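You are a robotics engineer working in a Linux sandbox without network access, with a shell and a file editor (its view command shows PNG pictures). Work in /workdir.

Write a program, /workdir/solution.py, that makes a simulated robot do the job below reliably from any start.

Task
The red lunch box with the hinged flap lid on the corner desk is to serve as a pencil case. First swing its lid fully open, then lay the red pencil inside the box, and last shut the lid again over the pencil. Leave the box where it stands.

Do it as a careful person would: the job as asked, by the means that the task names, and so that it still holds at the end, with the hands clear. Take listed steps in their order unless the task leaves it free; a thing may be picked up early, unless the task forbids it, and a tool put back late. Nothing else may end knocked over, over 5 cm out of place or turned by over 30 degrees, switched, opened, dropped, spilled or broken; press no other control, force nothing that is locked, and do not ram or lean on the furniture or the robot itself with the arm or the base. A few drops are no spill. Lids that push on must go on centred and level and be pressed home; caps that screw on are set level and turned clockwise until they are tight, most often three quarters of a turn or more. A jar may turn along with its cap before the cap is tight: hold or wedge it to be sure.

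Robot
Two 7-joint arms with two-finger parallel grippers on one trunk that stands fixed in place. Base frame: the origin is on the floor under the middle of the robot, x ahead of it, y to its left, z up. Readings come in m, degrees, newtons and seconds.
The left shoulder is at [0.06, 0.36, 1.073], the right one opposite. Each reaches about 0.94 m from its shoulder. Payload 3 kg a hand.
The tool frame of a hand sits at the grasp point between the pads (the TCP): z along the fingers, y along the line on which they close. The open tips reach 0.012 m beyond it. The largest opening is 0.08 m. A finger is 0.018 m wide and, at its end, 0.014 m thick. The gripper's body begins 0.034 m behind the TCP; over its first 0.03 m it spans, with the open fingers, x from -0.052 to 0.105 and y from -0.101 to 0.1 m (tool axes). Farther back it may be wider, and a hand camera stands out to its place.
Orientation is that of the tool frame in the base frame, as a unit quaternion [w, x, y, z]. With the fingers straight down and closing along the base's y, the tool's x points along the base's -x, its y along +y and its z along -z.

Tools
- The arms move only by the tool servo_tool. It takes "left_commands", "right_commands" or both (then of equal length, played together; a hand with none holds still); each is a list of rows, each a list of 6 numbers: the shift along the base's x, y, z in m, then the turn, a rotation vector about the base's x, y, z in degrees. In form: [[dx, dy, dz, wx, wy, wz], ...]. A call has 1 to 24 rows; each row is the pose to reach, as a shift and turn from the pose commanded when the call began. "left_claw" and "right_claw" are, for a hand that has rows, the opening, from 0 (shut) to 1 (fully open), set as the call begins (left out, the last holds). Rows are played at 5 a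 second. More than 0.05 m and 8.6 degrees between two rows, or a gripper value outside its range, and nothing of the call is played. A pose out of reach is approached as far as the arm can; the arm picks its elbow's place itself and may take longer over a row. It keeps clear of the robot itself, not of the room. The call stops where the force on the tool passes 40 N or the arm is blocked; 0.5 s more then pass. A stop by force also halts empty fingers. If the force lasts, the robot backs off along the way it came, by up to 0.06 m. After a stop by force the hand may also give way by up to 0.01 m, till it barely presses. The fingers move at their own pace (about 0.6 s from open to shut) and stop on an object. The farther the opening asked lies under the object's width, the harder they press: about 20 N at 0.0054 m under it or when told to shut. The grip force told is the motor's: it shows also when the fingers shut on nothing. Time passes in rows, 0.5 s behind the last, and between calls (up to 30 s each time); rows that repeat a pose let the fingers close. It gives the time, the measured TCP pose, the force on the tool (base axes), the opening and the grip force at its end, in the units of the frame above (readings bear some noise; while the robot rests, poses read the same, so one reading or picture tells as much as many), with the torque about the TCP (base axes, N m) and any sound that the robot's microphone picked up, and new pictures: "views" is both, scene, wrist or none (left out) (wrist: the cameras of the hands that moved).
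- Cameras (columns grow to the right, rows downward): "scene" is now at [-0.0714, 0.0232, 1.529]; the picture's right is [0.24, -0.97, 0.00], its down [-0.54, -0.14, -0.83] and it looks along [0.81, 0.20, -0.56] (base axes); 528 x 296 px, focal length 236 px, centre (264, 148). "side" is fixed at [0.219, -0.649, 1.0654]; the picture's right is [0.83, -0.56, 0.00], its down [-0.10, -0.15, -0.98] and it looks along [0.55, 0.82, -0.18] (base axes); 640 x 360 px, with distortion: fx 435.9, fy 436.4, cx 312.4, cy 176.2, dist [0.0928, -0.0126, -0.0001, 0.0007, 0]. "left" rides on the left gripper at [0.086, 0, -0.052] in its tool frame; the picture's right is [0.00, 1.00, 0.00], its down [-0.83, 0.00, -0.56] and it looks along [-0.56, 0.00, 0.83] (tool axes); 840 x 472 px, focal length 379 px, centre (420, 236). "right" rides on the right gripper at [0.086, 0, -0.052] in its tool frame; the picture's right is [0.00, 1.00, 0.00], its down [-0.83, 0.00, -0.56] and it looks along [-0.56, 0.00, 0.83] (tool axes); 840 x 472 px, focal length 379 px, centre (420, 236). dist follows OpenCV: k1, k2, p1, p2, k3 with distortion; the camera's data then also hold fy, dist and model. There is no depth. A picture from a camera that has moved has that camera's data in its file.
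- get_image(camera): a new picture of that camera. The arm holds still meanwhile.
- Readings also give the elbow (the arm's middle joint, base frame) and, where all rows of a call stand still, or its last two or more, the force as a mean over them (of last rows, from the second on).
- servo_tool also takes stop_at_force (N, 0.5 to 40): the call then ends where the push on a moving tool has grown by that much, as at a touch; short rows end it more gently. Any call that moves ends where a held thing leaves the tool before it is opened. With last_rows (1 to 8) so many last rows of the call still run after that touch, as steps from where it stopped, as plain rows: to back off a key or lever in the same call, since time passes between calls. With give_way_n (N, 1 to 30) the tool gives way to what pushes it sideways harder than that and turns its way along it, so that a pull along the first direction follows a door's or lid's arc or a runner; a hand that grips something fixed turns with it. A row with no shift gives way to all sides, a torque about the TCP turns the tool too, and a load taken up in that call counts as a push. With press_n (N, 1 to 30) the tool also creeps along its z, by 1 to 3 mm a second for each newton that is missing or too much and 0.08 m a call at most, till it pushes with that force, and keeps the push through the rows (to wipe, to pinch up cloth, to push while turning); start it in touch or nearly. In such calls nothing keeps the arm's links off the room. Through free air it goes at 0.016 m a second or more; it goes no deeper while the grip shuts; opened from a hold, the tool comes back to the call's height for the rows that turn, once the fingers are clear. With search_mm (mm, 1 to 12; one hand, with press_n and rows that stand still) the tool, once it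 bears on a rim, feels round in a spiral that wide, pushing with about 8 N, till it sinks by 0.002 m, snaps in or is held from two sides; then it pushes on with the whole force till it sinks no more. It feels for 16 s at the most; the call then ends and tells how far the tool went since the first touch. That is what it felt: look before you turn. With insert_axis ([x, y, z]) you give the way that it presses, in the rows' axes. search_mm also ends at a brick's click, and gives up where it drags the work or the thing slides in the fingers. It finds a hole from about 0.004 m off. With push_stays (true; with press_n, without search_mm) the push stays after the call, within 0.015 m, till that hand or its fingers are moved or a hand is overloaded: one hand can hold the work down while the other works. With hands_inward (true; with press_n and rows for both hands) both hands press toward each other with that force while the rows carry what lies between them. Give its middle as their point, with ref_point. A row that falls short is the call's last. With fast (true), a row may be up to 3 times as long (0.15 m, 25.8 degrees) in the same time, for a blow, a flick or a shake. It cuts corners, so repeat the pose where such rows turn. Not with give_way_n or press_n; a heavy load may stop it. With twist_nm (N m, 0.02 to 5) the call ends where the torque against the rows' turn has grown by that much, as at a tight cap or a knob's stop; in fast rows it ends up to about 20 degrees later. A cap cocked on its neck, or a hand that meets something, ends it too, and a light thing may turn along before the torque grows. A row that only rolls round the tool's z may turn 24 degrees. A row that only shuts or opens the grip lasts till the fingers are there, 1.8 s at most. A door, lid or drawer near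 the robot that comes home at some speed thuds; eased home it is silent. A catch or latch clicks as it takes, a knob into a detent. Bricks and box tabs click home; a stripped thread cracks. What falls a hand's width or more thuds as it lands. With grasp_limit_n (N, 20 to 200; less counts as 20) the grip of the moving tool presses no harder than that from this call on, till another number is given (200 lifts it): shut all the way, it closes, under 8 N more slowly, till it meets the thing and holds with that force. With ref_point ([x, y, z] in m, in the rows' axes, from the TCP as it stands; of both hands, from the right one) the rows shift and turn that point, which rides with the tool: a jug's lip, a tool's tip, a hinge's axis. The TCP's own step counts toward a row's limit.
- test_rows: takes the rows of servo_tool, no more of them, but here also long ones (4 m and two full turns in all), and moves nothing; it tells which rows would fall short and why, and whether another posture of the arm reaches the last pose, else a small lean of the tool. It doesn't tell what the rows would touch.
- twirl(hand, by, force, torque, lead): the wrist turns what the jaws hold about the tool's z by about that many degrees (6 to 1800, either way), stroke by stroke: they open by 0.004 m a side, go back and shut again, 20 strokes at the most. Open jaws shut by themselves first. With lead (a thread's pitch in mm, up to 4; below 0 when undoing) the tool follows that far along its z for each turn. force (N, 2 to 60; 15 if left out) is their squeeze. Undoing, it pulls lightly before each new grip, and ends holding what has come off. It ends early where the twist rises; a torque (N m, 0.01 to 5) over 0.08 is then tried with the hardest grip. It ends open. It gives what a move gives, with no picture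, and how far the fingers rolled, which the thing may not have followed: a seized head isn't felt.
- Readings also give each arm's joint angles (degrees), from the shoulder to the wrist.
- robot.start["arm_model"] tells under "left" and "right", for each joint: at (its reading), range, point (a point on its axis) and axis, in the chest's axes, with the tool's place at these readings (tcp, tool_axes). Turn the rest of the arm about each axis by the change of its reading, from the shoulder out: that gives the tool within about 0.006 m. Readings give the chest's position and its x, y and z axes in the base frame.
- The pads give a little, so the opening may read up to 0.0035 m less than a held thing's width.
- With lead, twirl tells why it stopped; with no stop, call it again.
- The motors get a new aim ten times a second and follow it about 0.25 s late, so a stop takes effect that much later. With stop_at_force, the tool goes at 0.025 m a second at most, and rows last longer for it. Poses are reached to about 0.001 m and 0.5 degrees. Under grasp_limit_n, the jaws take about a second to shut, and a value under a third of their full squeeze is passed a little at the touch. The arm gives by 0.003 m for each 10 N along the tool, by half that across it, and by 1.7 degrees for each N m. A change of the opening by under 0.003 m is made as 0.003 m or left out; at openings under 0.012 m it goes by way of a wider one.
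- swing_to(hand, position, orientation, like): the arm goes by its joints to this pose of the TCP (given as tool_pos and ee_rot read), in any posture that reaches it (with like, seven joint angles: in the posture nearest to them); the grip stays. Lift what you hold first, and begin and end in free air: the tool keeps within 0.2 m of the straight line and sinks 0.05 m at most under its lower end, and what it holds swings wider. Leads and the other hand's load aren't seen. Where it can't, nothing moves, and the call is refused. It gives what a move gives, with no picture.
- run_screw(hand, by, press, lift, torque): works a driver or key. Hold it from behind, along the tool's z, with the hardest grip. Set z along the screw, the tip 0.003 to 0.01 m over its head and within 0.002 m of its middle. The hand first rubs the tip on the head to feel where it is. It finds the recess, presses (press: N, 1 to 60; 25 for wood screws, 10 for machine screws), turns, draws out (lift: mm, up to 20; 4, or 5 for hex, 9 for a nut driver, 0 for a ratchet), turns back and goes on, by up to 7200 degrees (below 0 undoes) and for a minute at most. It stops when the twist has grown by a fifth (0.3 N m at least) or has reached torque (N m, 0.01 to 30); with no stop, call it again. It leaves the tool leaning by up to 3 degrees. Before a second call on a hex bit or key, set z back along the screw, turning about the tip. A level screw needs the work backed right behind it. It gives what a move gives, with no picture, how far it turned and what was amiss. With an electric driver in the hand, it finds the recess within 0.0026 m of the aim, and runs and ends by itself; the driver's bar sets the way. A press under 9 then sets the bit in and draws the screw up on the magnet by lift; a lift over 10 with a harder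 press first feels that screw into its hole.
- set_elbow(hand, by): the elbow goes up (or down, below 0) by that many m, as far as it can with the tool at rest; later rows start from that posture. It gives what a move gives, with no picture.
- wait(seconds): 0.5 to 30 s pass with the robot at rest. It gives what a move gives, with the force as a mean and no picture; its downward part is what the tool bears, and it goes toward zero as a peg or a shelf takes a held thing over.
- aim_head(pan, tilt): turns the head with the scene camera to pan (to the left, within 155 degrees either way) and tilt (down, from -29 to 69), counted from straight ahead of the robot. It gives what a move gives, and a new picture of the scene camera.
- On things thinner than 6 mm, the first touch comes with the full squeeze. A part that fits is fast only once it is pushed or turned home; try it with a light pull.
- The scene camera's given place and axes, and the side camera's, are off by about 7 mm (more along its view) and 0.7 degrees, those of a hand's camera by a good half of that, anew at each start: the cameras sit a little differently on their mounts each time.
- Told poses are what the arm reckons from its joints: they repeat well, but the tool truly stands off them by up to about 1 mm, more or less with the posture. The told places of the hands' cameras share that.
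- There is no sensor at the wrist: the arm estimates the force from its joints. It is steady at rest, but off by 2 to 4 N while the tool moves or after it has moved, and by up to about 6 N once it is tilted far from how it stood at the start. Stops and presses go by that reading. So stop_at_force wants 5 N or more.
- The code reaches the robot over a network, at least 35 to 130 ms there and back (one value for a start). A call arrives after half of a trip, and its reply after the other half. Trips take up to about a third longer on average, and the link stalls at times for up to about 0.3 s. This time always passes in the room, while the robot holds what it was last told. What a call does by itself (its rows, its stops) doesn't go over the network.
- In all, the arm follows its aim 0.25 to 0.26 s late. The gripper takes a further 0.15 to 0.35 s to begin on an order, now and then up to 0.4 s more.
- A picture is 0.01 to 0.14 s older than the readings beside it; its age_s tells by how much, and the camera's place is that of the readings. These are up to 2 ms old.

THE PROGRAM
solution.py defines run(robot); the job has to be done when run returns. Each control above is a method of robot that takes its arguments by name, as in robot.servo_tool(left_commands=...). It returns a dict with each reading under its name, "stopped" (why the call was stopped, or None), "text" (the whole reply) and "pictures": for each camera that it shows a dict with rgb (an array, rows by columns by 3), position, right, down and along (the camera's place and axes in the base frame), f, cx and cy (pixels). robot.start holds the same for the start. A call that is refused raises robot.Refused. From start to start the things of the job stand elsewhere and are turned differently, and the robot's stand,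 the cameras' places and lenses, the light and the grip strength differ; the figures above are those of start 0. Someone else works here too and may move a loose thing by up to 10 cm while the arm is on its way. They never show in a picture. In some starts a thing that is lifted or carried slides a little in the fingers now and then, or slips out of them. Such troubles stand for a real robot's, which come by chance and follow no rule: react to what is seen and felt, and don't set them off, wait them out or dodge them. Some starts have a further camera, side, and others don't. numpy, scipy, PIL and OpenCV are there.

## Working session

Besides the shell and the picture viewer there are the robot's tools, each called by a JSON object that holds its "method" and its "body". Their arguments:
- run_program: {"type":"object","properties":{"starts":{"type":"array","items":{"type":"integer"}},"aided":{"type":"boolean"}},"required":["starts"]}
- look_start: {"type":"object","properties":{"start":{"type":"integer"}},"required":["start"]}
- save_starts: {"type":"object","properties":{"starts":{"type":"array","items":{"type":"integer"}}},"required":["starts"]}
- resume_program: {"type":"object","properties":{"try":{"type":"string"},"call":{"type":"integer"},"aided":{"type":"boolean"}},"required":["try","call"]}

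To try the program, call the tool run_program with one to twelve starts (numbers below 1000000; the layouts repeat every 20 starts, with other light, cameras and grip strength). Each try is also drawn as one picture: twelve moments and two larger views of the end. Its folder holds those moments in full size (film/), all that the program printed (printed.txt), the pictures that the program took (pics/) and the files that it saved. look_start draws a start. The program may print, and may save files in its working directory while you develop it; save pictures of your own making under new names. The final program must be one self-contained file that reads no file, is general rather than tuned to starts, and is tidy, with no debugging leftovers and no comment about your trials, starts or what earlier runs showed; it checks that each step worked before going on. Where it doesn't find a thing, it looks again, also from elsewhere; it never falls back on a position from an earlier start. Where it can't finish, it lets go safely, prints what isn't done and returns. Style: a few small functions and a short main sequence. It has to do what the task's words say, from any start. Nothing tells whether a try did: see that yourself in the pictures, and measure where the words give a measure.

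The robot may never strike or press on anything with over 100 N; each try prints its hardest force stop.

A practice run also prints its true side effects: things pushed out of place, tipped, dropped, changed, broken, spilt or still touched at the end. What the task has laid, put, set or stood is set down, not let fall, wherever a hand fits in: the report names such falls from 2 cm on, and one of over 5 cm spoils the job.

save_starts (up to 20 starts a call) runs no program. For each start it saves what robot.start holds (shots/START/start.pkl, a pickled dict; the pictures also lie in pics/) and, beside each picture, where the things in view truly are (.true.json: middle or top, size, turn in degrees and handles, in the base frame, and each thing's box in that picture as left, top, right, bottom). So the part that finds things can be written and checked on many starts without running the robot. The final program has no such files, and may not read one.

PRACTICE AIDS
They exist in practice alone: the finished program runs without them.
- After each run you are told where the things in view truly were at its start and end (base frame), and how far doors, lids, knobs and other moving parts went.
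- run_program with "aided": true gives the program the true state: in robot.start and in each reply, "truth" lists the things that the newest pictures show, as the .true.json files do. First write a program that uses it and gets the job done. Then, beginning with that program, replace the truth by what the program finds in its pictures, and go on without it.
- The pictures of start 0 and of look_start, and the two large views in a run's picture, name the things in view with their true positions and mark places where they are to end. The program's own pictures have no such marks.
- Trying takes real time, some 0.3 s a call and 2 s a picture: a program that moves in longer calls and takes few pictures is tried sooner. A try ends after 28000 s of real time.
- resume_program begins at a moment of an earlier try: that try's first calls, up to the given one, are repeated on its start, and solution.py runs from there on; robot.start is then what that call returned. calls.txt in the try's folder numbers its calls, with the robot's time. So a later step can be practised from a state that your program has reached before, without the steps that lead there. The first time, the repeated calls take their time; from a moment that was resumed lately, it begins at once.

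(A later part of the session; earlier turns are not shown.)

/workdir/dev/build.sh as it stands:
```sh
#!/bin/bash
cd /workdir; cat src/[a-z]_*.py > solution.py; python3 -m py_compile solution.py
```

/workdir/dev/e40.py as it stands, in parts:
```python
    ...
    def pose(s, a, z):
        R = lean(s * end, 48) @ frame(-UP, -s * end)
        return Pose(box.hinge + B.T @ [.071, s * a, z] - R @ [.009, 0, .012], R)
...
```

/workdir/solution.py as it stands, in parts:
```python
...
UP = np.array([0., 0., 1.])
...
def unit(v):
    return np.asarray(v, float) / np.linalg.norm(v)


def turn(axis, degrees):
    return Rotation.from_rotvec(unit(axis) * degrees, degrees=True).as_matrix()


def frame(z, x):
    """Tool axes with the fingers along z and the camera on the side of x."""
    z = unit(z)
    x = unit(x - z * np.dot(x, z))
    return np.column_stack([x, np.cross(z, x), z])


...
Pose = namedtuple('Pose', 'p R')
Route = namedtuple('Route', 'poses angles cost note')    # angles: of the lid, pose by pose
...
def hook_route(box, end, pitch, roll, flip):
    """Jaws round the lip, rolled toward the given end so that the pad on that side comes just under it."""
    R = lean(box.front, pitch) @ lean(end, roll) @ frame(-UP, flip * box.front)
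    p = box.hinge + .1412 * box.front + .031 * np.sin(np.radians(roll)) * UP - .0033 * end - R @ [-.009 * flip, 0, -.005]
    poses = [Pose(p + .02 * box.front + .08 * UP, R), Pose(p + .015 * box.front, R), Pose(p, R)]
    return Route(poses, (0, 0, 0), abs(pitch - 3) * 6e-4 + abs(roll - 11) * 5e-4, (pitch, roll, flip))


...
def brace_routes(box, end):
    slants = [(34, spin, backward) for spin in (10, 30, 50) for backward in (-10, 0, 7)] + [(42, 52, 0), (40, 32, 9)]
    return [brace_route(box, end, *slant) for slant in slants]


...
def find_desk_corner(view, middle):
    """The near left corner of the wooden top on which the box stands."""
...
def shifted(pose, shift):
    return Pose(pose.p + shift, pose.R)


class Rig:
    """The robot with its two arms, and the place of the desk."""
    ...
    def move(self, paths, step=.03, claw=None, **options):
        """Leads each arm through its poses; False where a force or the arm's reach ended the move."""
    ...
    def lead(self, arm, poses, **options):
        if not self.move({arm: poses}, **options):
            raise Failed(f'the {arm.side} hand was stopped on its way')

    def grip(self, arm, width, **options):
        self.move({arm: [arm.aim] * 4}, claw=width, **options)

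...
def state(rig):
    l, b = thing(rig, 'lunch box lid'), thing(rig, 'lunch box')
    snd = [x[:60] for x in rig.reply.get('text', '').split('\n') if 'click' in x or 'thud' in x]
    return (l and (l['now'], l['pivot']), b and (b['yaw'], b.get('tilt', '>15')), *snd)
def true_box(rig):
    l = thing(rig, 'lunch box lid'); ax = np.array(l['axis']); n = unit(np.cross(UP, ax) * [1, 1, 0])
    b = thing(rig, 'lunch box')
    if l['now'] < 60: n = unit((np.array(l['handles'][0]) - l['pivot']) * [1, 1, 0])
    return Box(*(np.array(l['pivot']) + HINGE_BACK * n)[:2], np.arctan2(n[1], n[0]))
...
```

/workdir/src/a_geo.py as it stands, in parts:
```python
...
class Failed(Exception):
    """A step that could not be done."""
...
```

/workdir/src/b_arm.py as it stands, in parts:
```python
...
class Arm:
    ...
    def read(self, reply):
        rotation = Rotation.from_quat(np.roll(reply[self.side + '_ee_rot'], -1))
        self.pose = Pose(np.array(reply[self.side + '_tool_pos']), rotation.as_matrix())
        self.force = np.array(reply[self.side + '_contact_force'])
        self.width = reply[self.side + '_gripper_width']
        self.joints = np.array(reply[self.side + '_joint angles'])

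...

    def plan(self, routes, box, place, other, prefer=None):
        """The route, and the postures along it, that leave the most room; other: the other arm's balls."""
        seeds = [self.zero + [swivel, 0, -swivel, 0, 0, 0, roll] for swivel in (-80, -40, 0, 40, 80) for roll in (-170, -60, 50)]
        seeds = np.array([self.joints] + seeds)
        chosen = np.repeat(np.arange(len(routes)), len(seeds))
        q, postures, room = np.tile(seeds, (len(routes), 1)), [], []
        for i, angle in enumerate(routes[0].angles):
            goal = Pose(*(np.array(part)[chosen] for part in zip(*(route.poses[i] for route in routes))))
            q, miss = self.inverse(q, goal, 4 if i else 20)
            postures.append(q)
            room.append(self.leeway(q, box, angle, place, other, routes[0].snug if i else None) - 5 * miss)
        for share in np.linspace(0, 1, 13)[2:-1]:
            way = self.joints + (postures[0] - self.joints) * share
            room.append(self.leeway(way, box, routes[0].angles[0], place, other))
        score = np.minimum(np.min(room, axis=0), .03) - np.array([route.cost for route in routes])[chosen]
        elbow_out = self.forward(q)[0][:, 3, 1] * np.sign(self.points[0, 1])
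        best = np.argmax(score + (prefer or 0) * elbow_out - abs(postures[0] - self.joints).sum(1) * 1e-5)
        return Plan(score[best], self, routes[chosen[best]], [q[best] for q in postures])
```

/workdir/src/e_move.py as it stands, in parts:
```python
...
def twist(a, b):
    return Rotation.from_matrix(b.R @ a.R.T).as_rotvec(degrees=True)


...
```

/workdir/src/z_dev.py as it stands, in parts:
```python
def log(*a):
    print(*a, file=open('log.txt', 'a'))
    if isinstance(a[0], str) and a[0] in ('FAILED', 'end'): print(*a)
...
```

```bash
cd /workdir; cat src/e_move.py src/f_job.py src/z_dev.py; cat dev/e47.py
```

```text
# ---------------------------------------------------------------- moving

def twist(a, b):
    return Rotation.from_matrix(b.R @ a.R.T).as_rotvec(degrees=True)


def between(a, b, share):
    return Pose(a.p + (b.p - a.p) * share, Rotation.from_rotvec(twist(a, b) * share, degrees=True).as_matrix() @ a.R)


class Rig:
    """The robot with its two arms, and the place of the desk."""

    def __init__(self, robot):
        self.robot = robot
        self.arms = Arm(robot.start, 'left'), Arm(robot.start, 'right')
        self.corner = None
        self.reply = robot.start

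    def other(self, arm):
        return self.arms[arm is self.arms[0]]

    def read(self, reply):
        self.reply = reply
        for arm in self.arms:
            arm.read(reply)
        return reply

    def look(self, camera):
        return self.robot.get_image(camera=camera)['pictures'][camera]

    def move(self, paths, step=.03, claw=None, **options):
        """Leads each arm through its poses; False where a force or the arm's reach ended the move."""
        rows = {arm: [arm.aim] for arm in paths}
        for goals in zip(*paths.values()):
            legs = [(rows[arm][-1], goal) for arm, goal in zip(paths, goals)]
            span = max(max(np.linalg.norm(b.p - a.p), np.linalg.norm(twist(a, b)) * .004) for a, b in legs)
            count = int(span / step) + 1
            for arm, (a, b) in zip(paths, legs):
                rows[arm] += [between(a, b, (i + 1) / count) for i in range(count)]
        for first in range(1, len(rows[arm]), 24):
            for arm in paths:
                part = rows[arm][first:first + 24]
                options[arm.side + '_commands'] = [[*(pose.p - arm.aim.p), *twist(arm.aim, pose)] for pose in part]
                if claw is not None:
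                    options[arm.side + '_claw'] = min(claw / .08, 1)
                arm.aim = part[-1]
            reply = self.read(self.robot.servo_tool(**options))
            if reply['stopped'] or 'out of reach' in reply['text']:
                log('   !!', reply['stopped'], [l for l in reply['text'].split('\n') if 'reach' in l])  #DEV
                for arm in self.arms if reply['stopped'] else paths:
                    arm.aim = arm.pose
                return False
        return True

    def lead(self, arm, poses, **options):
        if not self.move({arm: poses}, **options):
            raise Failed(f'the {arm.side} hand was stopped on its way')

    def grip(self, arm, width, **options):
        self.move({arm: [arm.aim] * 4}, claw=width, **options)

    def plans(self, arm, routes, box, other_joints=None):
        other = self.other(arm)
        balls = other.balls((other.joints if other_joints is None else other_joints)[None])[0]
        return arm.plans(routes, box, self.corner, balls)

    def plan(self, arms, routes, box):
        """The roomiest plan for one of the arms that the robot itself finds within reach."""
        plans = sorted((plan for arm in arms for plan in self.plans(arm, routes, box)), key=lambda plan: -plan.score)
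        for plan in plans:
            poses = plan.way[1::2] + plan.route.poses
            rows = [[*(pose.p - plan.arm.aim.p), *twist(plan.arm.aim, pose)] for pose in poses]
            text = self.robot.test_rows(**{plan.arm.side + '_commands': rows})['text']  #DEV
            if 'fall short' in text: log('   test', round(plan.score, 3), plan.route.note, text[:150])  #DEV
            if plan.score > -.02 and 'fall short' not in text:
                return plan
        raise Failed('no hand finds a way there')

    def set_out(self, plan, **options):
        """Goes through free air to the first pose of a plan."""
        self.lead(plan.arm, plan.way + plan.route.poses[:1], **options)


# ---------------------------------------------------------------- the job

def park(rig, arm, box, angle):
    side = np.sign(arm.points[0, 1])
    routes = [Route([Pose(np.array([x, side * y, 1.02]), frame(-UP, turn(UP, yaw) @ [-1, 0, 0]))], [angle], 0, None)
              for x, y in ((.36, .36), (.33, .22)) for yaw in (0, 90)]
    plan = rig.plan([arm], routes, box)
    log('park', arm.side, round(plan.score, 3))  #DEV
    rig.set_out(plan)


def plan_opening(rig, box):
    """Which hand lifts the lip, and at which end the other one holds the box and takes the lid over."""
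    choices = []
    for arm, end, flip, pitches in product(rig.arms, (box.side, -box.side), (1, -1), ((-8, 0, 8),)):
        if end[0] < .75 and end[1] * np.sign(arm.points[0, 1]) < .55:
            routes = [hook_route(box, end, pitch, flip, follow) for pitch in pitches for follow in (1,)]
            hook = rig.plans(arm, routes, box)[0]
            if hook.score > -.03:
                brace = rig.plans(rig.other(arm), brace_routes(box, end), box, hook.postures[2])[0]
                choices.append((min(hook.score + .01, brace.score) + .002 * flip, end, hook, brace))
    return max(choices, key=lambda choice: choice[0])


def strain_catch(rig, box, end, lifter, holder, idle):
    """Clamps the box between the hands, ever harder, and lifts the lip till its pull is gone."""
    seat, axis, most = lifter.aim, np.cross(UP, end), 37
    for k in range(26):
        hold, pull = holder.force - idle[holder], lifter.force - idle[lifter]
        lifted = lifter.pose.p[2] - seat.p[2]
        B = np.array([box.front, end, UP])  #DEV
        log(k, 'H', np.round(B @ hold), round(np.linalg.norm(holder.force)), round(holder.pose.p[2] * 1e3), 'L', np.round(B @ pull), round(lifted * 1e3), lifter.width, state(rig)[0][0], state(rig)[1])  #DEV
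        if lifter.width < .052 or most < 33:
            return False
        if lifted > .008 and -pull[2] < 6 and hold[2] > 10:
            return True
        load = (hold - pull * [1, 1, 0]) * [.5, .5, 1]
        size = np.linalg.norm(load) + min(9, .5 * (most - np.linalg.norm(holder.force)))
        wanted = size * unit(end - .3 * box.front + np.clip(.5 + .02 * k, .7, .85) * UP)
        push = np.clip((wanted - load) * 5e-4, -.004, .004)
        rise = np.clip(min(.0015 + .0006 * k, .012) - lifted, -.002, .003)
        upright = turn(axis, -twist(seat, lifter.pose) @ axis) @ lifter.aim.R
        goals = {holder: [shifted(holder.aim, -push)], lifter: [Pose(lifter.aim.p + [*push[:2], rise], upright)]}
        if not rig.move(goals, step=.0012):
            most -= 1
    return False


def free_catch(rig, box):
    score, end, hook, brace = plan_opening(rig, box)
    lifter, holder = hook.arm, brace.arm
    log('plan', lifter.side, np.round(end, 2), round(hook.score, 3), hook.route.note, round(brace.score, 3), brace.route.note)  #DEV
    rig.set_out(hook, claw=.08)
    rig.lead(lifter, hook.route.poses[1:2], step=.02)
    rig.lead(lifter, hook.route.poses[2:3], step=.004)
    rig.grip(lifter, .05, grasp_limit_n=200)
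    log('grip', lifter.width, rig.reply[lifter.side + '_finger_force'], state(rig))  #DEV
    rig.set_out(brace, claw=0)
    rig.lead(holder, brace.route.poses[1:2], step=.02)
    idle = {arm: arm.force for arm in rig.arms}
    rig.move({holder: brace.route.poses[2:3]}, step=.004)
    freed = strain_catch(rig, box, end, lifter, holder, idle)
    rest = Pose(np.r_[lifter.pose.p[:2], hook.route.poses[2].p[2] + .006 * freed], hook.route.poses[2].R)
    rig.move({holder: [shifted(holder.pose, .002 * end)], lifter: [rest]}, step=.003)
    rig.move({holder: [shifted(holder.aim, .025 * end), brace.route.poses[0]]})
    rig.grip(lifter, .08)
    rig.move({lifter: [shifted(rest, .02 * box.front), hook.route.poses[0]]}, step=.02)
    log('freed', freed, state(rig))  #DEV
    return freed


def swing(rig, arm, poses):
    rig.lead(arm, poses, step=.015)


def open_lid(rig, box):
    score, end, hook, brace = plan_opening(rig, box)
    lifter, holder = hook.arm, brace.arm
    log('plan', lifter.side, np.round(end, 2), round(hook.score, 3), hook.route.note, round(brace.score, 3), brace.route.note)  #DEV
    rig.set_out(hook, claw=.08)
    rig.lead(lifter, hook.route.poses[1:2], step=.02)
    rig.lead(lifter, hook.route.poses[2:3], step=.004)
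    rig.grip(lifter, .05, grasp_limit_n=200)
    rig.set_out(brace, claw=0)
    any(free_catch(rig, box, end, hook, brace, squeeze) for squeeze in (22, 27))
    rig.lead(holder, [shifted(holder.aim, .06 * UP)])
    if thing(rig, 'lunch box lid')['now'] < 1.5: raise Failed('catch')
    swing(rig, lifter, hook.route.poses[4:])
    log('up', lifter.width, state(rig))  #DEV
    box = true_box(rig)
    fork = rig.plan(holder, fork_routes(box, end, HANDOVER, LID_OPEN), box, handover=True)
    log('fork', round(fork.score, 3), fork.route.note)  #DEV
    rig.set_out(fork, claw=.08)
    swing(rig, holder, fork.route.poses[1:3])
    log('in', state(rig))  #DEV
    rig.grip(lifter, .08)
    log('let go', state(rig))  #DEV
    if thing(rig, 'lunch box lid')['now'] < 10: raise Failed('handover')
    away = shifted(lifter.aim, .025 * box.front)
    rig.lead(lifter, [away], step=.01)
    rig.lead(lifter, [shifted(away, .02 * box.front + .05 * UP)])
    park(rig, lifter, box, HANDOVER)
    log('parked', state(rig))  #DEV
    for pose in fork.route.poses[3:]:
        swing(rig, holder, [pose])
        log('    sw', state(rig))  #DEV
    park(rig, holder, box, LID_OPEN)


def shut_lid(rig, box):
    fork = max((rig.plan(arm, [route for end in (box.side, -box.side) for route in fork_routes(box, end, LID_OPEN, 15)], box)
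                for arm in rig.arms), key=lambda plan: plan.score)
    log('shut', fork.arm.side, round(fork.score, 3), fork.route.note)  #DEV
    rig.set_out(fork, claw=.08)
    for pose in fork.route.poses[1:]:
        swing(rig, fork.arm, [pose])
        log('    sw', state(rig))  #DEV
    park(rig, fork.arm, box, 0)


def run(robot):
    rig = Rig(robot)
    box = true_box(rig)
    rig.corner = find_desk_corner(robot.start['pictures']['scene'], box.middle)
    try:
        for arm in rig.arms:
            park(rig, arm, box, 0)
        open_lid(rig, box)
        shut_lid(rig, true_box(rig))
    except Failed as failure:
        log('FAILED', failure)
    log('end', state(rig))


def log(*a):
    print(*a, file=open('log.txt', 'a'))
    if isinstance(a[0], str) and a[0] in ('FAILED', 'end'): print(*a)
def thing(rig, name):
    return next((t for t in rig.reply.get('truth', []) if t['name'] == name), None)
def state(rig):
    l, b = thing(rig, 'lunch box lid'), thing(rig, 'lunch box')
    snd = [x[:60] for x in rig.reply.get('text', '').split('\n') if 'click' in x or 'thud' in x]
    return (l and (l['now'], l['pivot']), b and (b['yaw'], b.get('tilt', '>15')), *snd)
def true_box(rig):
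    l = thing(rig, 'lunch box lid'); ax = np.array(l['axis']); n = unit(np.cross(UP, ax) * [1, 1, 0])
    b = thing(rig, 'lunch box')
    if l['now'] < 60: n = unit((np.array(l['handles'][0]) - l['pivot']) * [1, 1, 0])
    return Box(*(np.array(l['pivot']) + HINGE_BACK * n)[:2], np.arctan2(n[1], n[0]))
np.set_printoptions(suppress=True, linewidth=200)
def hookv(box, end, pitch, roll, yaw, off, flip=1):
    R = turn(np.cross(end, box.front), yaw) @ lean(box.front, pitch) @ lean(end, roll) @ frame(-UP, flip * box.front)
    ledge = box.hinge + box.lid_axes(0) @ [.1405 + off + .031 * np.sin(np.radians(yaw)), 0, .031 * np.sin(np.radians(roll))] - .0033 * end
    p = ledge - R @ [-.009 * flip, 0, -.005]
    return Route([Pose(p + .02 * box.front + .08 * UP, R), Pose(p + .015 * box.front, R), Pose(p, R)], (0, 0, 0), 0, None)

def press_home(rig, box):
    spot = box.hinge + .12 * box.front + .042 * UP
    routes = [Route([Pose(spot + h * UP, lean(np.array([-1., 0, 0]), l) @ frame(-UP, turn(UP, y) @ [1, 0, 0])) for h in (.05, .012, -.012)], (0, 0, 0), l * 1e-4, None) for y in (90, 180, 270) for l in (0, 12, 24)]
    plan = rig.plan(rig.arms, routes, box)
    rig.set_out(plan, claw=0); rig.lead(plan.arm, plan.route.poses[1:2])
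    f0 = plan.arm.force[2]; out = []
    for k in range(12):
        ok = rig.move({plan.arm: [shifted(plan.arm.aim, -.003 * UP)]}, step=.001)
        out.append((round(plan.arm.force[2] - f0), state(rig)[0][0]))
        if 'click' in rig.reply['text'] or not ok or out[-1][0] > 25: break
    log('press', out, 'click' in rig.reply['text'])
    rig.move({plan.arm: plan.route.poses[:1]}); park(rig, plan.arm, box, 0)

def attempt(rig, box, lifter, end, v):
    holder = rig.other(lifter); pitch, roll, yaw, off, F, du = v
    hook = rig.plan([lifter], [hookv(box, end, pitch, roll, yaw, off)], box)
    rig.set_out(hook, claw=.08)
    rig.lead(lifter, hook.route.poses[1:2], step=.02)
    rig.lead(lifter, hook.route.poses[2:3], step=.004)
    rig.grip(lifter, .05, grasp_limit_n=200)
    brace = rig.plan([holder], [r._replace(poses=[shifted(p, du * box.front - (.03 - np.sqrt(.03**2 - max(du - .002, 0)**2)) * end) for p in r.poses]) for r in brace_routes(box, end)], box)
    log('V', v, brace.route.note, round(hook.score, 3), round(brace.score, 3), lifter.width, state(rig))
    rig.set_out(brace, claw=0)
    rig.lead(holder, brace.route.poses[1:2], step=.02)
    idle = {arm: arm.force for arm in rig.arms}
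    rig.move({holder: brace.route.poses[2:3]}, step=.004)
    seat, axis, out, after = lifter.aim, np.cross(UP, end), [], 0
    for k in range(12):
        hold, pull = holder.force - idle[holder], lifter.force - idle[lifter]
        lifted = lifter.pose.p[2] - seat.p[2]
        lid = state(rig)[0][0]
        out.append(f'{hold @ end:.0f},{hold[2]:.0f}/{-pull[2]:.0f}/{lid}/{holder.pose.p[2] * 1e3 - 700:.0f}/{thing(rig, "lunch box lid")["handles"][0][2] * 1e3 - 781:.0f}')
        after += lid > 2.4
        if lifter.width < .052 or after > 1: break
        load = (hold - pull * [1, 1, 0]) * [.5, .5, 1]
        wanted = min(9 + 7 * k, 36) * unit(end - F * box.front + .72 * UP)
        push = np.clip((wanted - load) * 5e-4, -.004, .004)
        rise = np.clip(min(.001 + .0004 * k + .001 * max(0, k - 5), .011) - lifted, -.002, .003)
        upright = turn(axis, -twist(seat, lifter.pose) @ axis) @ lifter.aim.R
        goals = {holder: [shifted(holder.aim, -push)], lifter: [Pose(lifter.aim.p + [*push[:2], rise], upright)]}
        if not rig.move(goals, step=.0012): break
    log('   ', *out[2:], lifter.width, state(rig)[1])
    freed = state(rig)[0][0] > 2
    rest = Pose(np.r_[lifter.pose.p[:2], seat.p[2] + .006 * freed], seat.R)
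    rig.move({holder: [shifted(holder.pose, .002 * end)], lifter: [rest]}, step=.003)
    rig.move({holder: [shifted(holder.aim, .025 * end), brace.route.poses[0]]})
    rig.grip(lifter, .08)
    rig.move({lifter: [shifted(rest, .02 * box.front), hook.route.poses[0]]}, step=.02)
    for arm in (holder, lifter): park(rig, arm, box, 0)
    if state(rig)[0][0] > 1: press_home(rig, true_box(rig))

VARIANTS = [(4, 12, 0, .0005, .3, 0)]
def run(robot):
    rig = Rig(robot); box = true_box(rig)
    rig.corner = find_desk_corner(robot.start['pictures']['scene'], box.middle)
    try:
        for arm in rig.arms: park(rig, arm, box, 0)
        _, end, hook, _ = plan_opening(rig, true_box(rig))
        for v in VARIANTS:
            box = true_box(rig)
            attempt(rig, box, hook.arm, box.side * np.sign(box.side @ end), v)
    except Failed as f: log('FAILED', f)
    log('end', state(rig))
```

```bash
cd /workdir; python3 - <<'E'
s=open('src/e_move.py').read()
i=s.index('    def plans(self')
s=s[:i]+'''    def plan(self, arms, routes, box, other_joints=None, prefer=0):
        """The best plan for one of the arms, the other standing where it is or in the given posture."""
        plans = []
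        for arm in arms:
            other = self.other(arm)
            balls = other.balls(np.array([other.joints if other_joints is None else other_joints]))[0]
            plans.append(arm.plan(routes, box, self.corner, balls, prefer))
        return max(plans, key=lambda plan: plan.score)

    def swing(self, plan):
        """Goes by the joints to the first pose of a plan; False unless the robot finds the rest of it within reach."""
        arm, (first, *rest) = plan.arm, plan.route.poses
        try:
            reply = self.read(self.robot.swing_to(
                hand=arm.side, position=first.p.tolist(), like=plan.postures[0].tolist(),
                orientation=np.roll(Rotation.from_matrix(first.R).as_quat(), 1).tolist()))
        except self.robot.Refused as refusal:
            log('   refused', str(refusal)[:200])  #DEV
            return False
        arm.aim = arm.pose
        if reply['stopped']:
            raise Failed(f'the {arm.side} arm was stopped on its way')
        rows = [[*(pose.p - arm.aim.p), *twist(arm.aim, pose)] for pose in [first] + rest]
        text = self.robot.test_rows(**{arm.side + '_commands': rows})['text']
        if 'fall short' in text: log('   test', round(plan.score, 3), plan.route.note, text[:200])  #DEV
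        return 'fall short' not in text

    def set_out(self, arms, routes, box, prefer=0):
        """Brings one of the arms to the start of the best route that it can follow."""
        for _ in range(4):
            plan = self.plan(arms, routes, box, prefer=prefer)
            log('  plan', plan.arm.side, round(plan.score, 3), plan.route.note)  #DEV
            if plan.score > -.02 and self.swing(plan):
                return plan.arm, plan.route
            routes = [route for route in routes if route is not plan.route] or routes
        raise Failed('no hand finds a way there')
'''
open('src/e_move.py','w').write(s)
s=open('src/b_arm.py').read()
s=s.replace("prefer=None):","prefer=0):").replace("(prefer or 0) *","prefer *")
open('src/b_arm.py','w').write(s)
E
cat dev/t6.py; cat dev/e48.py; cat dev/t5.py
```

```text
exec(open('dev/t5.py').read().split('def one')[0])
def one(s):
    box,place,arms=setup(s); res=[]
    for p in (2,8):
      out=[]
      for (A,B),sg,k in product((arms,arms[::-1]),(1,-1),(1,-1)):
        end=box.side*sg
        if end[0]>.6 or end[1]*np.sign(A.points[0,1])>.75: continue
        for pref in (0,.05):
          hk=A.plan([hook_route(box,end,p,11,k)._replace(cost=0)],box,place,B.balls(B.joints[None])[0],pref)
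          if hk.score>-.02:
            ob=A.balls(hk.postures[2][None])[0]
            br=B.plan(brace_routes(box,end),box,place,ob)
            out.append((round(min(br.score,hk.score+.005)*1000),A.side[0],k,pref,round(hk.score*1e3),br.route.note,diag(br,box,place,ob).split(' desk')[0].split(' room')[0][:20]))
      out.sort(reverse=True); res.append(f'{p}: '+(' '.join(map(str,out[0])) if out else '-'))
    return f'{s} {np.degrees(box.pose[2]):.0f} '+' | '.join(res)
from multiprocessing import Pool
for r in Pool(2).map(one,range(20)): print(r)
def run(robot):
    rig = Rig(robot); box = true_box(rig)
    np.set_printoptions(precision=3)
    arm = rig.arms[1]
    goal = Pose(np.array([.62, -.25, .92]), frame(-UP, np.array([0, -1., 0])))
    for sw in (-50, 50):
        q, miss = arm.inverse(np.array([arm.zero + [sw, 0, -sw, 0, 0, 0, 0]]), goal, 30)
        print('want', np.round(q[0]), miss, arm.forward(q)[0][0, 3])
        r = rig.read(robot.swing_to(hand='right', position=list(goal.p), orientation=list(np.roll(Rotation.from_matrix(goal.R).as_quat(), 1)), like=list(q[0])))
        arm.aim = goal
        print('got ', np.round(arm.joints), r['t'], arm.pose.p, r['right_elbow'], r['stopped'], r['text'][:200].replace('\n', ' '))
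        for d in ([0, 0, -.06], [.05, 0, 0], [0, 0, 0], [0, 0, 0], [-.05, 0, .06]):
            pred = arm.inverse(arm.joints[None], shifted(arm.aim, d), 6)[0][0]
            rig.move({arm: [shifted(arm.aim, np.array(d))] * 3}, step=.01)
            print('    ', np.round(arm.joints), np.round(pred), rig.reply['t'], rig.reply['right_elbow'], arm.force)
exec(open('dev/t.py').read().split('for s in')[0])
def setup(s):
    st=pickle.load(open(f'shots/{s}/start.pkl','rb')); l=truth(s)['lunch box lid']
    h=np.array(l['handles'][0])-l['pivot']; hd=np.arctan2(h[1],h[0]); c=np.array(l['pivot'][:2])+.071*unit(h[:2])
    box=Box(*c,hd); place=anchor(truth(s))+[-.112,.379,0]
    arms=[Arm(st,'left'),Arm(st,'right')]
    for a,y in zip(arms,(.36,-.36)):
        a.joints=a.inverse(a.zero[None],Pose(np.array([.36,y,1.02]),frame(-UP,np.array([-1.,0,0]))),30)[0][0]
    return box,place,arms
def one(s):
    box,place,arms=setup(s); out=[]
    for (A,B),sg,k,p,r in product((arms,arms[::-1]),(1,-1),(1,-1),(-3,3,8),(6,11,16)):
        end=box.side*sg
        if end[0]>.75: continue
        hk=A.plans([hook_route(box,end,p,r,k)],box,place,B.balls(B.joints[None])[0])[0]
        if hk.score>-.02:
            ob=A.balls(hk.postures[2][None])[0]
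            br=B.plans(brace_routes(box,end),box,place,ob)[0]
            out.append((round(min(br.score,hk.score)*1000),A.side[0],round(np.degrees(np.arctan2(end[1],end[0]))),p,r,k,round(hk.score*1e3),round(br.score*1e3),br.route.note,diag(br,box,place,ob)[:40]))
    out.sort(reverse=True)
    return f'{s} {np.degrees(box.pose[2]):.0f} '+' | '.join(' '.join(map(str,o)) for o in out[:1])+f' {box.pose[:2]*100}'
if __name__=='__main__':
    from multiprocessing import Pool
    for r in Pool(2).map(one,range(20)): print(r)
```

```bash
cd /workdir; cat > src/f_job.py <<'E'


# ---------------------------------------------------------------- the catch

def park(rig, arm, box, angle):
    side = np.sign(arm.points[0, 1])
    routes = [Route([Pose(np.array([x, side * y, 1.02]), frame(-UP, turn(UP, yaw) @ [-1, 0, 0]))], [angle])
              for x, y in ((.36, .36), (.33, .22)) for yaw in (0, 90)]
    rig.set_out([arm], routes, box)


def plan_opening(rig, box):
    """Which hand lifts the lip and how, and at which end of the box the other hand holds against it."""
    choices = []
    for arm, end, pitch, flip in product(rig.arms, (box.side, -box.side), (2, 8), (1, -1)):
        if end[0] < .6 and end[1] * np.sign(arm.points[0, 1]) < .75:
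            hook = rig.plan([arm], [hook_route(box, end, pitch, 11, flip)], box, prefer=.05)
            if hook.score > -.03:
                brace = rig.plan([rig.other(arm)], brace_routes(box, end), box, hook.postures[-1])
                choices.append((min(hook.score + .005, brace.score, .012) - .0006 * pitch + .001 * flip, end, hook))
    log('  opening', sorted((round(c[0] * 1e3), c[2].arm.side[0], c[2].route.note) for c in choices)[::-1][:3])  #DEV
    return max(choices, key=lambda choice: choice[0], default=(-1, None, None))


def strain_catch(rig, box, end, lifter, holder, idle):
    """Clamps the box between the hands, ever harder, and lifts the lip till its pull is gone."""
    seat, axis, most = lifter.aim, np.cross(UP, end), 0
    out = []  #DEV
    for k in range(13):
        hold, pull = holder.force - idle[holder], lifter.force - idle[lifter]
        lifted, most = lifter.pose.p[2] - seat.p[2], max(most, -pull[2])
        out.append(f'{hold @ end:.0f},{hold[2]:.0f}/{-pull[2]:.0f}/{lifted * 1e3:.0f}/{state(rig)[0][0]}')  #DEV
        if lifter.width < .052 or lifted > .006 and -pull[2] < .4 * most:
            break
        load = (hold - pull * [1, 1, 0]) * [.5, .5, 1]
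        wanted = min(9 + 7 * k, 36) * unit(end - .3 * box.front + .72 * min(k, 1) * UP)
        push = np.clip((wanted - load) * 5e-4, -.004, .004)
        rise = np.clip(min(.001 + .0004 * k + .001 * max(0, k - 5), .011) - lifted, -.002, .003)
        upright = turn(axis, -twist(seat, lifter.pose) @ axis) @ lifter.aim.R
        goals = {holder: [shifted(holder.aim, -push)], lifter: [Pose(lifter.aim.p + [*push[:2], rise], upright)]}
        if not rig.move(goals, step=.0012) and k:
            break
    log('   ', *out, lifter.width, state(rig))  #DEV


def free_catch(rig, box):
    score, end, hook = plan_opening(rig, box)
    if score < -.025:
        raise Failed('the lip is out of reach')
    lifter, hook = rig.set_out([hook.arm], [hook.route], box, prefer=.05)
    rig.lead(lifter, hook.poses[1:2], step=.02, claw=.08)
    rig.lead(lifter, hook.poses[2:], step=.004)
    rig.grip(lifter, .05, grasp_limit_n=200)
    holder, brace = rig.set_out([rig.other(lifter)], brace_routes(box, end), box)
    rig.grip(holder, 0)
    rig.lead(holder, brace.poses[1:2], step=.02)
    idle = {arm: arm.force for arm in rig.arms}
    rig.move({holder: brace.poses[2:]}, step=.004)
    strain_catch(rig, box, end, lifter, holder, idle)
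    rest = Pose(np.r_[lifter.pose.p[:2], min(lifter.pose.p[2], hook.poses[2].p[2] + .006)], hook.poses[2].R)
    rig.move({holder: [shifted(holder.pose, .002 * end)], lifter: [rest]}, step=.003)
    rig.move({holder: [shifted(holder.aim, .025 * end), brace.poses[0]]})
    rig.grip(lifter, .08)
    rig.move({lifter: [shifted(rest, .02 * box.front), hook.poses[0]]}, step=.02)
    for arm in (holder, lifter):
        park(rig, arm, box, 0)
E
cat > dev/e50.py <<'E'
def run(robot):
    rig = Rig(robot); box = true_box(rig)
    rig.corner = find_desk_corner(robot.start['pictures']['scene'], box.middle)
    try:
        for arm in rig.arms: park(rig, arm, box, 0)
        for i in range(2):
            b = true_box(rig)
            free_catch(rig, b)
            rig.read(robot.get_image(camera='scene')) if 0 else None
            log('after', state(rig), np.round((true_box(rig).pose - box.pose) * [1e3, 1e3, 57]))
            if state(rig)[0][0] > 1.5: break
    except Failed as f: log('FAILED', f)
    log('end', i, state(rig))
E
bash dev/build.sh; cat dev/e50.py >> solution.py; cat dev/t7.py; cat dev/summ.py
```

```text
exec(open('dev/t5.py').read().split('def one')[0])
def one(s):
    box,place,arms=setup(s); res=[]; t=time.time()
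    for A,B in (arms,arms[::-1]):
        ob=B.balls(B.joints[None])[0]
        f=A.plan(fork_routes(box),box,place,ob)
        res.append(f'{A.side[0]} {f.score*1e3:.0f} {f.route.note} '+(diag(f,box,place,ob).split(') ')[0][:24] if f.score>-.2 else ''))
    return f'{s} {np.degrees(box.pose[2]):.0f} '+' | '.join(res)+f' {time.time()-t:.1f}s'
from multiprocessing import Pool
for r in Pool(2).map(one,range(20)): print(r)
import json,glob,sys,numpy as np,pickle
def truth(s):
    T={}
    for f in sorted(glob.glob(f'/workdir/shots/{s}/pics/*.true.json')):
        for t in json.load(open(f))['things']:
            T.setdefault(t['name'],t).setdefault('cams',[]).append(f.split('000_')[1][:2])
    return T
if __name__=='__main__':
  for s in range(int(sys.argv[1]),int(sys.argv[2])):
    T=truth(s)
    l=T['lunch box lid'];p=T['pencil']
    st=pickle.load(open(f'shots/{s}/start.pkl','rb'))
    h=np.array(l['handles'][0])-l['pivot']
    print(s,'lid',l['centre'],'h',l['handles'][0],'piv',l['pivot'],'dir %.0f len %.3f'%(np.degrees(np.arctan2(h[1],h[0])),np.hypot(*h[:2])),l['shut_open'],l['cams'])
    print('    pen',p['centre'],p['size'],p['yaw'],p['foot_top_z'],p['cams'],'L',st['left_tool_pos'],'R',st['right_tool_pos'],st['chest position'])
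    print('    ',[(k,v['centre'][:2]) for k,v in T.items() if k not in('lunch box lid','pencil')])
def anchor(T):
    for k,o in (('circuit sketch',(0,0)),('mug',(.24,.018)),('coaster',(.112,.167)),('pen',(.264,-.364))):
        if k in T: return np.r_[np.array(T[k]['centre'][:2])-o,.73]
    return np.array([.757,.214,.73])
```

{"method": "run_program", "body": {"starts": [11,31,1,17,51,37,41,18,14,10], "aided": true}}

```text
start 11: the program ran to its end; ended at 87 s after 55 calls; force stops 1, the hardest at 40 N; side effects: none; picture: runs/066_start11/film.png
truly, at the start (base frame, m): lunch box lid middle [0.677, -0.123, 0.797], turned to -0.0 degrees (shut 0.0, open 105.0); pencil middle [0.76, 0.134, 0.734], turned 123.0 degrees; circuit sketch middle [0.657, 0.114, 0.73], its own corners [[0.549, 0.132, 0.73], [0.631, 0.008, 0.73], [0.764, 0.096, 0.73], [0.683, 0.22, 0.73]], 100% lying open; fleece wrap middle [0.82, -0.511, 0.79], its own corners [[1.117, -0.591, 0.765], [0.635, -0.237, 0.658], [0.739, -0.497, 0.42], [1.018, -0.633, 0.594]], 17% lying open; memory card box middle [0.769, 0.281, 0.741], turned 20.0 degrees; lunch box middle [0.677, -0.12, 0.752], turned 6.0 degrees; coaster middle [0.769, 0.281, 0.732], turned 0.0 degrees
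truly, at the end (base frame, m): lunch box lid middle [0.661, -0.149, 0.801], turned to 2.6 degrees (shut 0.0, open 105.0); pencil middle [0.76, 0.134, 0.734], turned 123.0 degrees; lunch box middle [0.661, -0.147, 0.752], turned 4.0 degrees; circuit sketch middle [0.657, 0.114, 0.73], its own corners [[0.549, 0.132, 0.73], [0.631, 0.008, 0.73], [0.764, 0.096, 0.73], [0.683, 0.22, 0.73]], 100% lying open
truly, parts that move: lunch box lid turns from 0 (shut) to 105 (open) degrees: -0 at the start, -0 to 5.6 on the way, 2.6 at the end; office chair seat turns from 0 (shut) to 360 (open) degrees: -0 at the start, -0 to -0 on the way, -0 at the end
end 1 ((2.6, [0.657, -0.076, 0.775]), (4.0, 0))

start 31: the program ran to its end; ended at 47 s after 28 calls; force stops 1, the hardest at 40 N; side effects: none; picture: runs/066_start31/film.png
truly, at the start (base frame, m): lunch box lid middle [0.677, -0.123, 0.797], turned to -0.0 degrees (shut 0.0, open 105.0); pencil middle [0.76, 0.134, 0.734], turned 123.0 degrees; circuit sketch middle [0.657, 0.114, 0.73], its own corners [[0.549, 0.132, 0.73], [0.631, 0.008, 0.73], [0.764, 0.096, 0.73], [0.683, 0.22, 0.73]], 100% lying open; memory card box middle [0.769, 0.281, 0.741], turned 20.0 degrees; lunch box middle [0.677, -0.12, 0.752], turned 6.0 degrees; coaster middle [0.769, 0.281, 0.732], turned 0.0 degrees
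truly, at the end (base frame, m): lunch box lid middle [0.672, -0.125, 0.801], turned to 2.6 degrees (shut 0.0, open 105.0); pencil middle [0.76, 0.134, 0.734], turned 123.0 degrees; circuit sketch middle [0.657, 0.114, 0.73], its own corners [[0.549, 0.132, 0.73], [0.631, 0.008, 0.73], [0.764, 0.096, 0.73], [0.683, 0.22, 0.73]], 100% lying open
truly, parts that move: lunch box lid turns from 0 (shut) to 105 (open) degrees: -0 at the start, -0 to 4.4 on the way, 2.6 at the end; office chair seat turns from 0 (shut) to 360 (open) degrees: -0 at the start, -0 to -0 on the way, -0 at the end
end 0 ((2.6, [0.666, -0.053, 0.775]), None)

start 1: the program ran to its end; ended at 50 s after 27 calls; force stops 0; side effects: none; picture: runs/066_start1/film.png
truly, at the start (base frame, m): lunch box lid middle [0.865, -0.106, 0.797], turned to -0.0 degrees (shut 0.0, open 105.0); pencil middle [0.752, 0.128, 0.734], turned -142.0 degrees; circuit sketch middle [0.757, 0.114, 0.73], its own corners [[0.649, 0.132, 0.731], [0.731, 0.008, 0.73], [0.864, 0.096, 0.73], [0.783, 0.22, 0.731]], 100% lying open; memory card box middle [0.869, 0.281, 0.741], turned 20.0 degrees; coaster middle [0.869, 0.281, 0.732], turned 0.0 degrees
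truly, at the end (base frame, m): lunch box lid middle [0.862, -0.104, 0.801], turned to 2.6 degrees (shut 0.0, open 105.0); pencil middle [0.752, 0.128, 0.734], turned -142.0 degrees
truly, parts that move: lunch box lid turns from 0 (shut) to 105 (open) degrees: -0 at the start, -0 to 5.2 on the way, 2.6 at the end; office chair seat turns from 0 (shut) to 360 (open) degrees: -0 at the start, -0 to -0 on the way, -0 at the end
end 0 ((2.6, [0.87, -0.032, 0.775]), None)

start 17: the program ran to its end; ended at 51 s after 29 calls; force stops 0; side effects: none; picture: runs/066_start17/film.png
truly, at the start (base frame, m): lunch box lid middle [0.837, -0.017, 0.797], turned to -0.0 degrees (shut 0.0, open 105.0); pencil middle [0.678, 0.291, 0.734], turned 18.0 degrees; circuit sketch middle [0.707, 0.214, 0.73], its own corners [[0.599, 0.232, 0.73], [0.681, 0.108, 0.73], [0.814, 0.196, 0.73], [0.733, 0.32, 0.73]], 100% lying open
truly, at the end (base frame, m): lunch box lid middle [0.84, -0.021, 0.801], turned to 2.6 degrees (shut 0.0, open 105.0); pencil middle [0.678, 0.291, 0.734], turned 18.0 degrees
truly, parts that move: lunch box lid turns from 0 (shut) to 105 (open) degrees: -0 at the start, -0 to 3.7 on the way, 2.6 at the end
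end 0 ((2.6, [0.842, -0.093, 0.775]), None)

start 51: the program ran to its end; ended at 44 s after 27 calls; force stops 0; side effects: none; picture: runs/066_start51/film.png
truly, at the start (base frame, m): lunch box lid middle [0.677, -0.123, 0.797], turned to -0.0 degrees (shut 0.0, open 105.0); pencil middle [0.76, 0.134, 0.734], turned 123.0 degrees; lunch box middle [0.677, -0.12, 0.752], turned 6.0 degrees; circuit sketch middle [0.657, 0.114, 0.73], its own corners [[0.549, 0.132, 0.73], [0.631, 0.008, 0.73], [0.764, 0.096, 0.73], [0.683, 0.22, 0.73]], 100% lying open; memory card box middle [0.769, 0.281, 0.741], turned 20.0 degrees; coaster middle [0.769, 0.281, 0.732], turned 0.0 degrees; timing sketch middle [0.712, -0.118, 0.73], its own corners [[0.691, -0.271, 0.73], [0.841, -0.202, 0.73], [0.732, 0.034, 0.73], [0.583, -0.035, 0.731]], 100% lying open; mug cover middle [0.915, 0.129, 0.834], turned 0.0 degrees
truly, at the end (base frame, m): lunch box lid middle [0.669, -0.125, 0.801], turned to 2.6 degrees (shut 0.0, open 105.0); pencil middle [0.76, 0.134, 0.734], turned 123.0 degrees; lunch box middle [0.669, -0.123, 0.752], turned 7.0 degrees; circuit sketch middle [0.657, 0.114, 0.73], its own corners [[0.549, 0.132, 0.73], [0.631, 0.008, 0.73], [0.764, 0.096, 0.73], [0.683, 0.22, 0.73]], 100% lying open
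truly, parts that move: lunch box lid turns from 0 (shut) to 105 (open) degrees: -0 at the start, -0 to 4.5 on the way, 2.6 at the end; office chair seat turns from 0 (shut) to 360 (open) degrees: -0 at the start, -0 to -0 on the way, -0 at the end
end 0 ((2.6, [0.66, -0.053, 0.775]), (7.0, 0))

start 37: the program ran to its end; ended at 58 s after 35 calls; force stops 0; side effects: none; picture: runs/066_start37/film.png
truly, at the start (base frame, m): lunch box lid middle [0.837, -0.017, 0.797], turned to -0.0 degrees (shut 0.0, open 105.0); pencil middle [0.678, 0.291, 0.734], turned 18.0 degrees; circuit sketch middle [0.707, 0.214, 0.73], its own corners [[0.599, 0.232, 0.73], [0.681, 0.108, 0.73], [0.814, 0.196, 0.73], [0.733, 0.32, 0.73]], 100% lying open; timing sketch middle [0.762, -0.018, 0.73], its own corners [[0.741, -0.171, 0.73], [0.891, -0.102, 0.73], [0.782, 0.134, 0.73], [0.633, 0.065, 0.731]], 100% lying open
truly, at the end (base frame, m): lunch box lid middle [0.833, -0.017, 0.801], turned to 2.6 degrees (shut 0.0, open 105.0); pencil middle [0.678, 0.291, 0.734], turned 18.0 degrees
truly, parts that move: lunch box lid turns from 0 (shut) to 105 (open) degrees: -0 at the start, -0 to 2.8 on the way, 2.6 at the end
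end 0 ((2.6, [0.835, -0.09, 0.775]), None)

start 41: the program ran to its end; ended at 54 s after 30 calls; force stops 0; side effects: none; picture: runs/066_start41/film.png
truly, at the start (base frame, m): lunch box lid middle [0.865, -0.106, 0.797], turned to -0.0 degrees (shut 0.0, open 105.0); pencil middle [0.752, 0.128, 0.734], turned -142.0 degrees; circuit sketch middle [0.757, 0.114, 0.73], its own corners [[0.649, 0.132, 0.731], [0.731, 0.008, 0.73], [0.864, 0.096, 0.73], [0.783, 0.22, 0.731]], 100% lying open; memory card box middle [0.869, 0.281, 0.741], turned 20.0 degrees; coaster middle [0.869, 0.281, 0.732], turned 0.0 degrees; mug cover middle [1.015, 0.129, 0.834], turned 0.0 degrees
truly, at the end (base frame, m): lunch box lid middle [0.864, -0.104, 0.801], turned to 2.6 degrees (shut 0.0, open 105.0); pencil middle [0.752, 0.128, 0.734], turned -142.0 degrees
truly, parts that move: lunch box lid turns from 0 (shut) to 105 (open) degrees: -0 at the start, -0 to 7.1 on the way, 2.6 at the end; office chair seat turns from 0 (shut) to 360 (open) degrees: -0 at the start, -0 to -0 on the way, -0 at the end
end 0 ((2.6, [0.872, -0.032, 0.775]), None)

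start 18: the program ran to its end; ended at 46 s after 29 calls; force stops 1, the hardest at 40 N; side effects: none; picture: runs/066_start18/film.png
truly, at the start (base frame, m): lunch box lid middle [0.754, -0.211, 0.797], turned to -0.0 degrees (shut 0.0, open 105.0); pencil middle [0.746, 0.133, 0.734], turned -172.0 degrees; lunch box middle [0.753, -0.213, 0.752], turned 153.0 degrees; circuit sketch middle [0.707, 0.064, 0.73], its own corners [[0.599, 0.082, 0.73], [0.681, -0.042, 0.73], [0.814, 0.046, 0.73], [0.733, 0.17, 0.731]], 100% lying open; timing sketch middle [0.762, -0.168, 0.73], its own corners [[0.741, -0.321, 0.73], [0.891, -0.252, 0.73], [0.782, -0.016, 0.73], [0.633, -0.084, 0.731]], 100% lying open; memory card box middle [0.819, 0.231, 0.741], turned 20.0 degrees; coaster middle [0.819, 0.231, 0.732], turned 0.0 degrees
truly, at the end (base frame, m): lunch box lid middle [0.75, -0.216, 0.801], turned to 2.6 degrees (shut 0.0, open 105.0); pencil middle [0.746, 0.133, 0.734], turned -172.0 degrees
truly, parts that move: lunch box lid turns from 0 (shut) to 105 (open) degrees: -0 at the start, -0 to 2.9 on the way, 2.6 at the end
end 0 ((2.6, [0.719, -0.282, 0.775]), None)

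start 14: the program ran to its end; ended at 57 s after 31 calls; force stops 0; side effects: none; picture: runs/066_start14/film.png
truly, at the start (base frame, m): lunch box lid middle [0.716, -0.044, 0.797], turned to -0.0 degrees (shut 0.0, open 105.0); pencil middle [0.709, 0.283, 0.734], turned -49.0 degrees; circuit sketch middle [0.707, 0.214, 0.73], its own corners [[0.599, 0.232, 0.73], [0.681, 0.108, 0.73], [0.814, 0.196, 0.73], [0.733, 0.32, 0.73]], 100% lying open
truly, at the end (base frame, m): lunch box lid middle [0.72, -0.037, 0.801], turned to 2.6 degrees (shut 0.0, open 105.0); pencil middle [0.709, 0.283, 0.734], turned -49.0 degrees
truly, parts that move: lunch box lid turns from 0 (shut) to 105 (open) degrees: -0 at the start, -0 to 3.8 on the way, 2.6 at the end
end 0 ((2.6, [0.685, -0.1, 0.775]), None)

start 10: the program ran to its end; ended at 49 s after 26 calls; force stops 0; side effects: none; picture: runs/066_start10/film.png
truly, at the start (base frame, m): lunch box lid middle [0.765, -0.197, 0.797], turned to -0.0 degrees (shut 0.0, open 105.0); pencil middle [0.764, 0.098, 0.734], turned -139.0 degrees; circuit sketch middle [0.707, 0.114, 0.73], its own corners [[0.599, 0.132, 0.73], [0.681, 0.008, 0.73], [0.814, 0.096, 0.73], [0.733, 0.22, 0.73]], 100% lying open; memory card box middle [0.819, 0.281, 0.741], turned 20.0 degrees; coaster middle [0.819, 0.281, 0.732], turned 0.0 degrees; mug cover middle [0.965, 0.129, 0.834], turned 0.0 degrees; mug middle [0.947, 0.132, 0.773], turned 170.0 degrees; test wire middle [0.934, 0.134, 0.731]; lunch box middle [0.763, -0.199, 0.752], turned 135.0 degrees
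truly, at the end (base frame, m): lunch box lid middle [0.761, -0.199, 0.801], turned to 2.6 degrees (shut 0.0, open 105.0); pencil middle [0.764, 0.098, 0.734], turned -139.0 degrees
truly, parts that move: lunch box lid turns from 0 (shut) to 105 (open) degrees: -0 at the start, -0 to 3.5 on the way, 2.6 at the end; office chair seat turns from 0 (shut) to 360 (open) degrees: -0 at the start, -0 to -0 on the way, -0 at the end
end 0 ((2.6, [0.71, -0.251, 0.775]), None)
```

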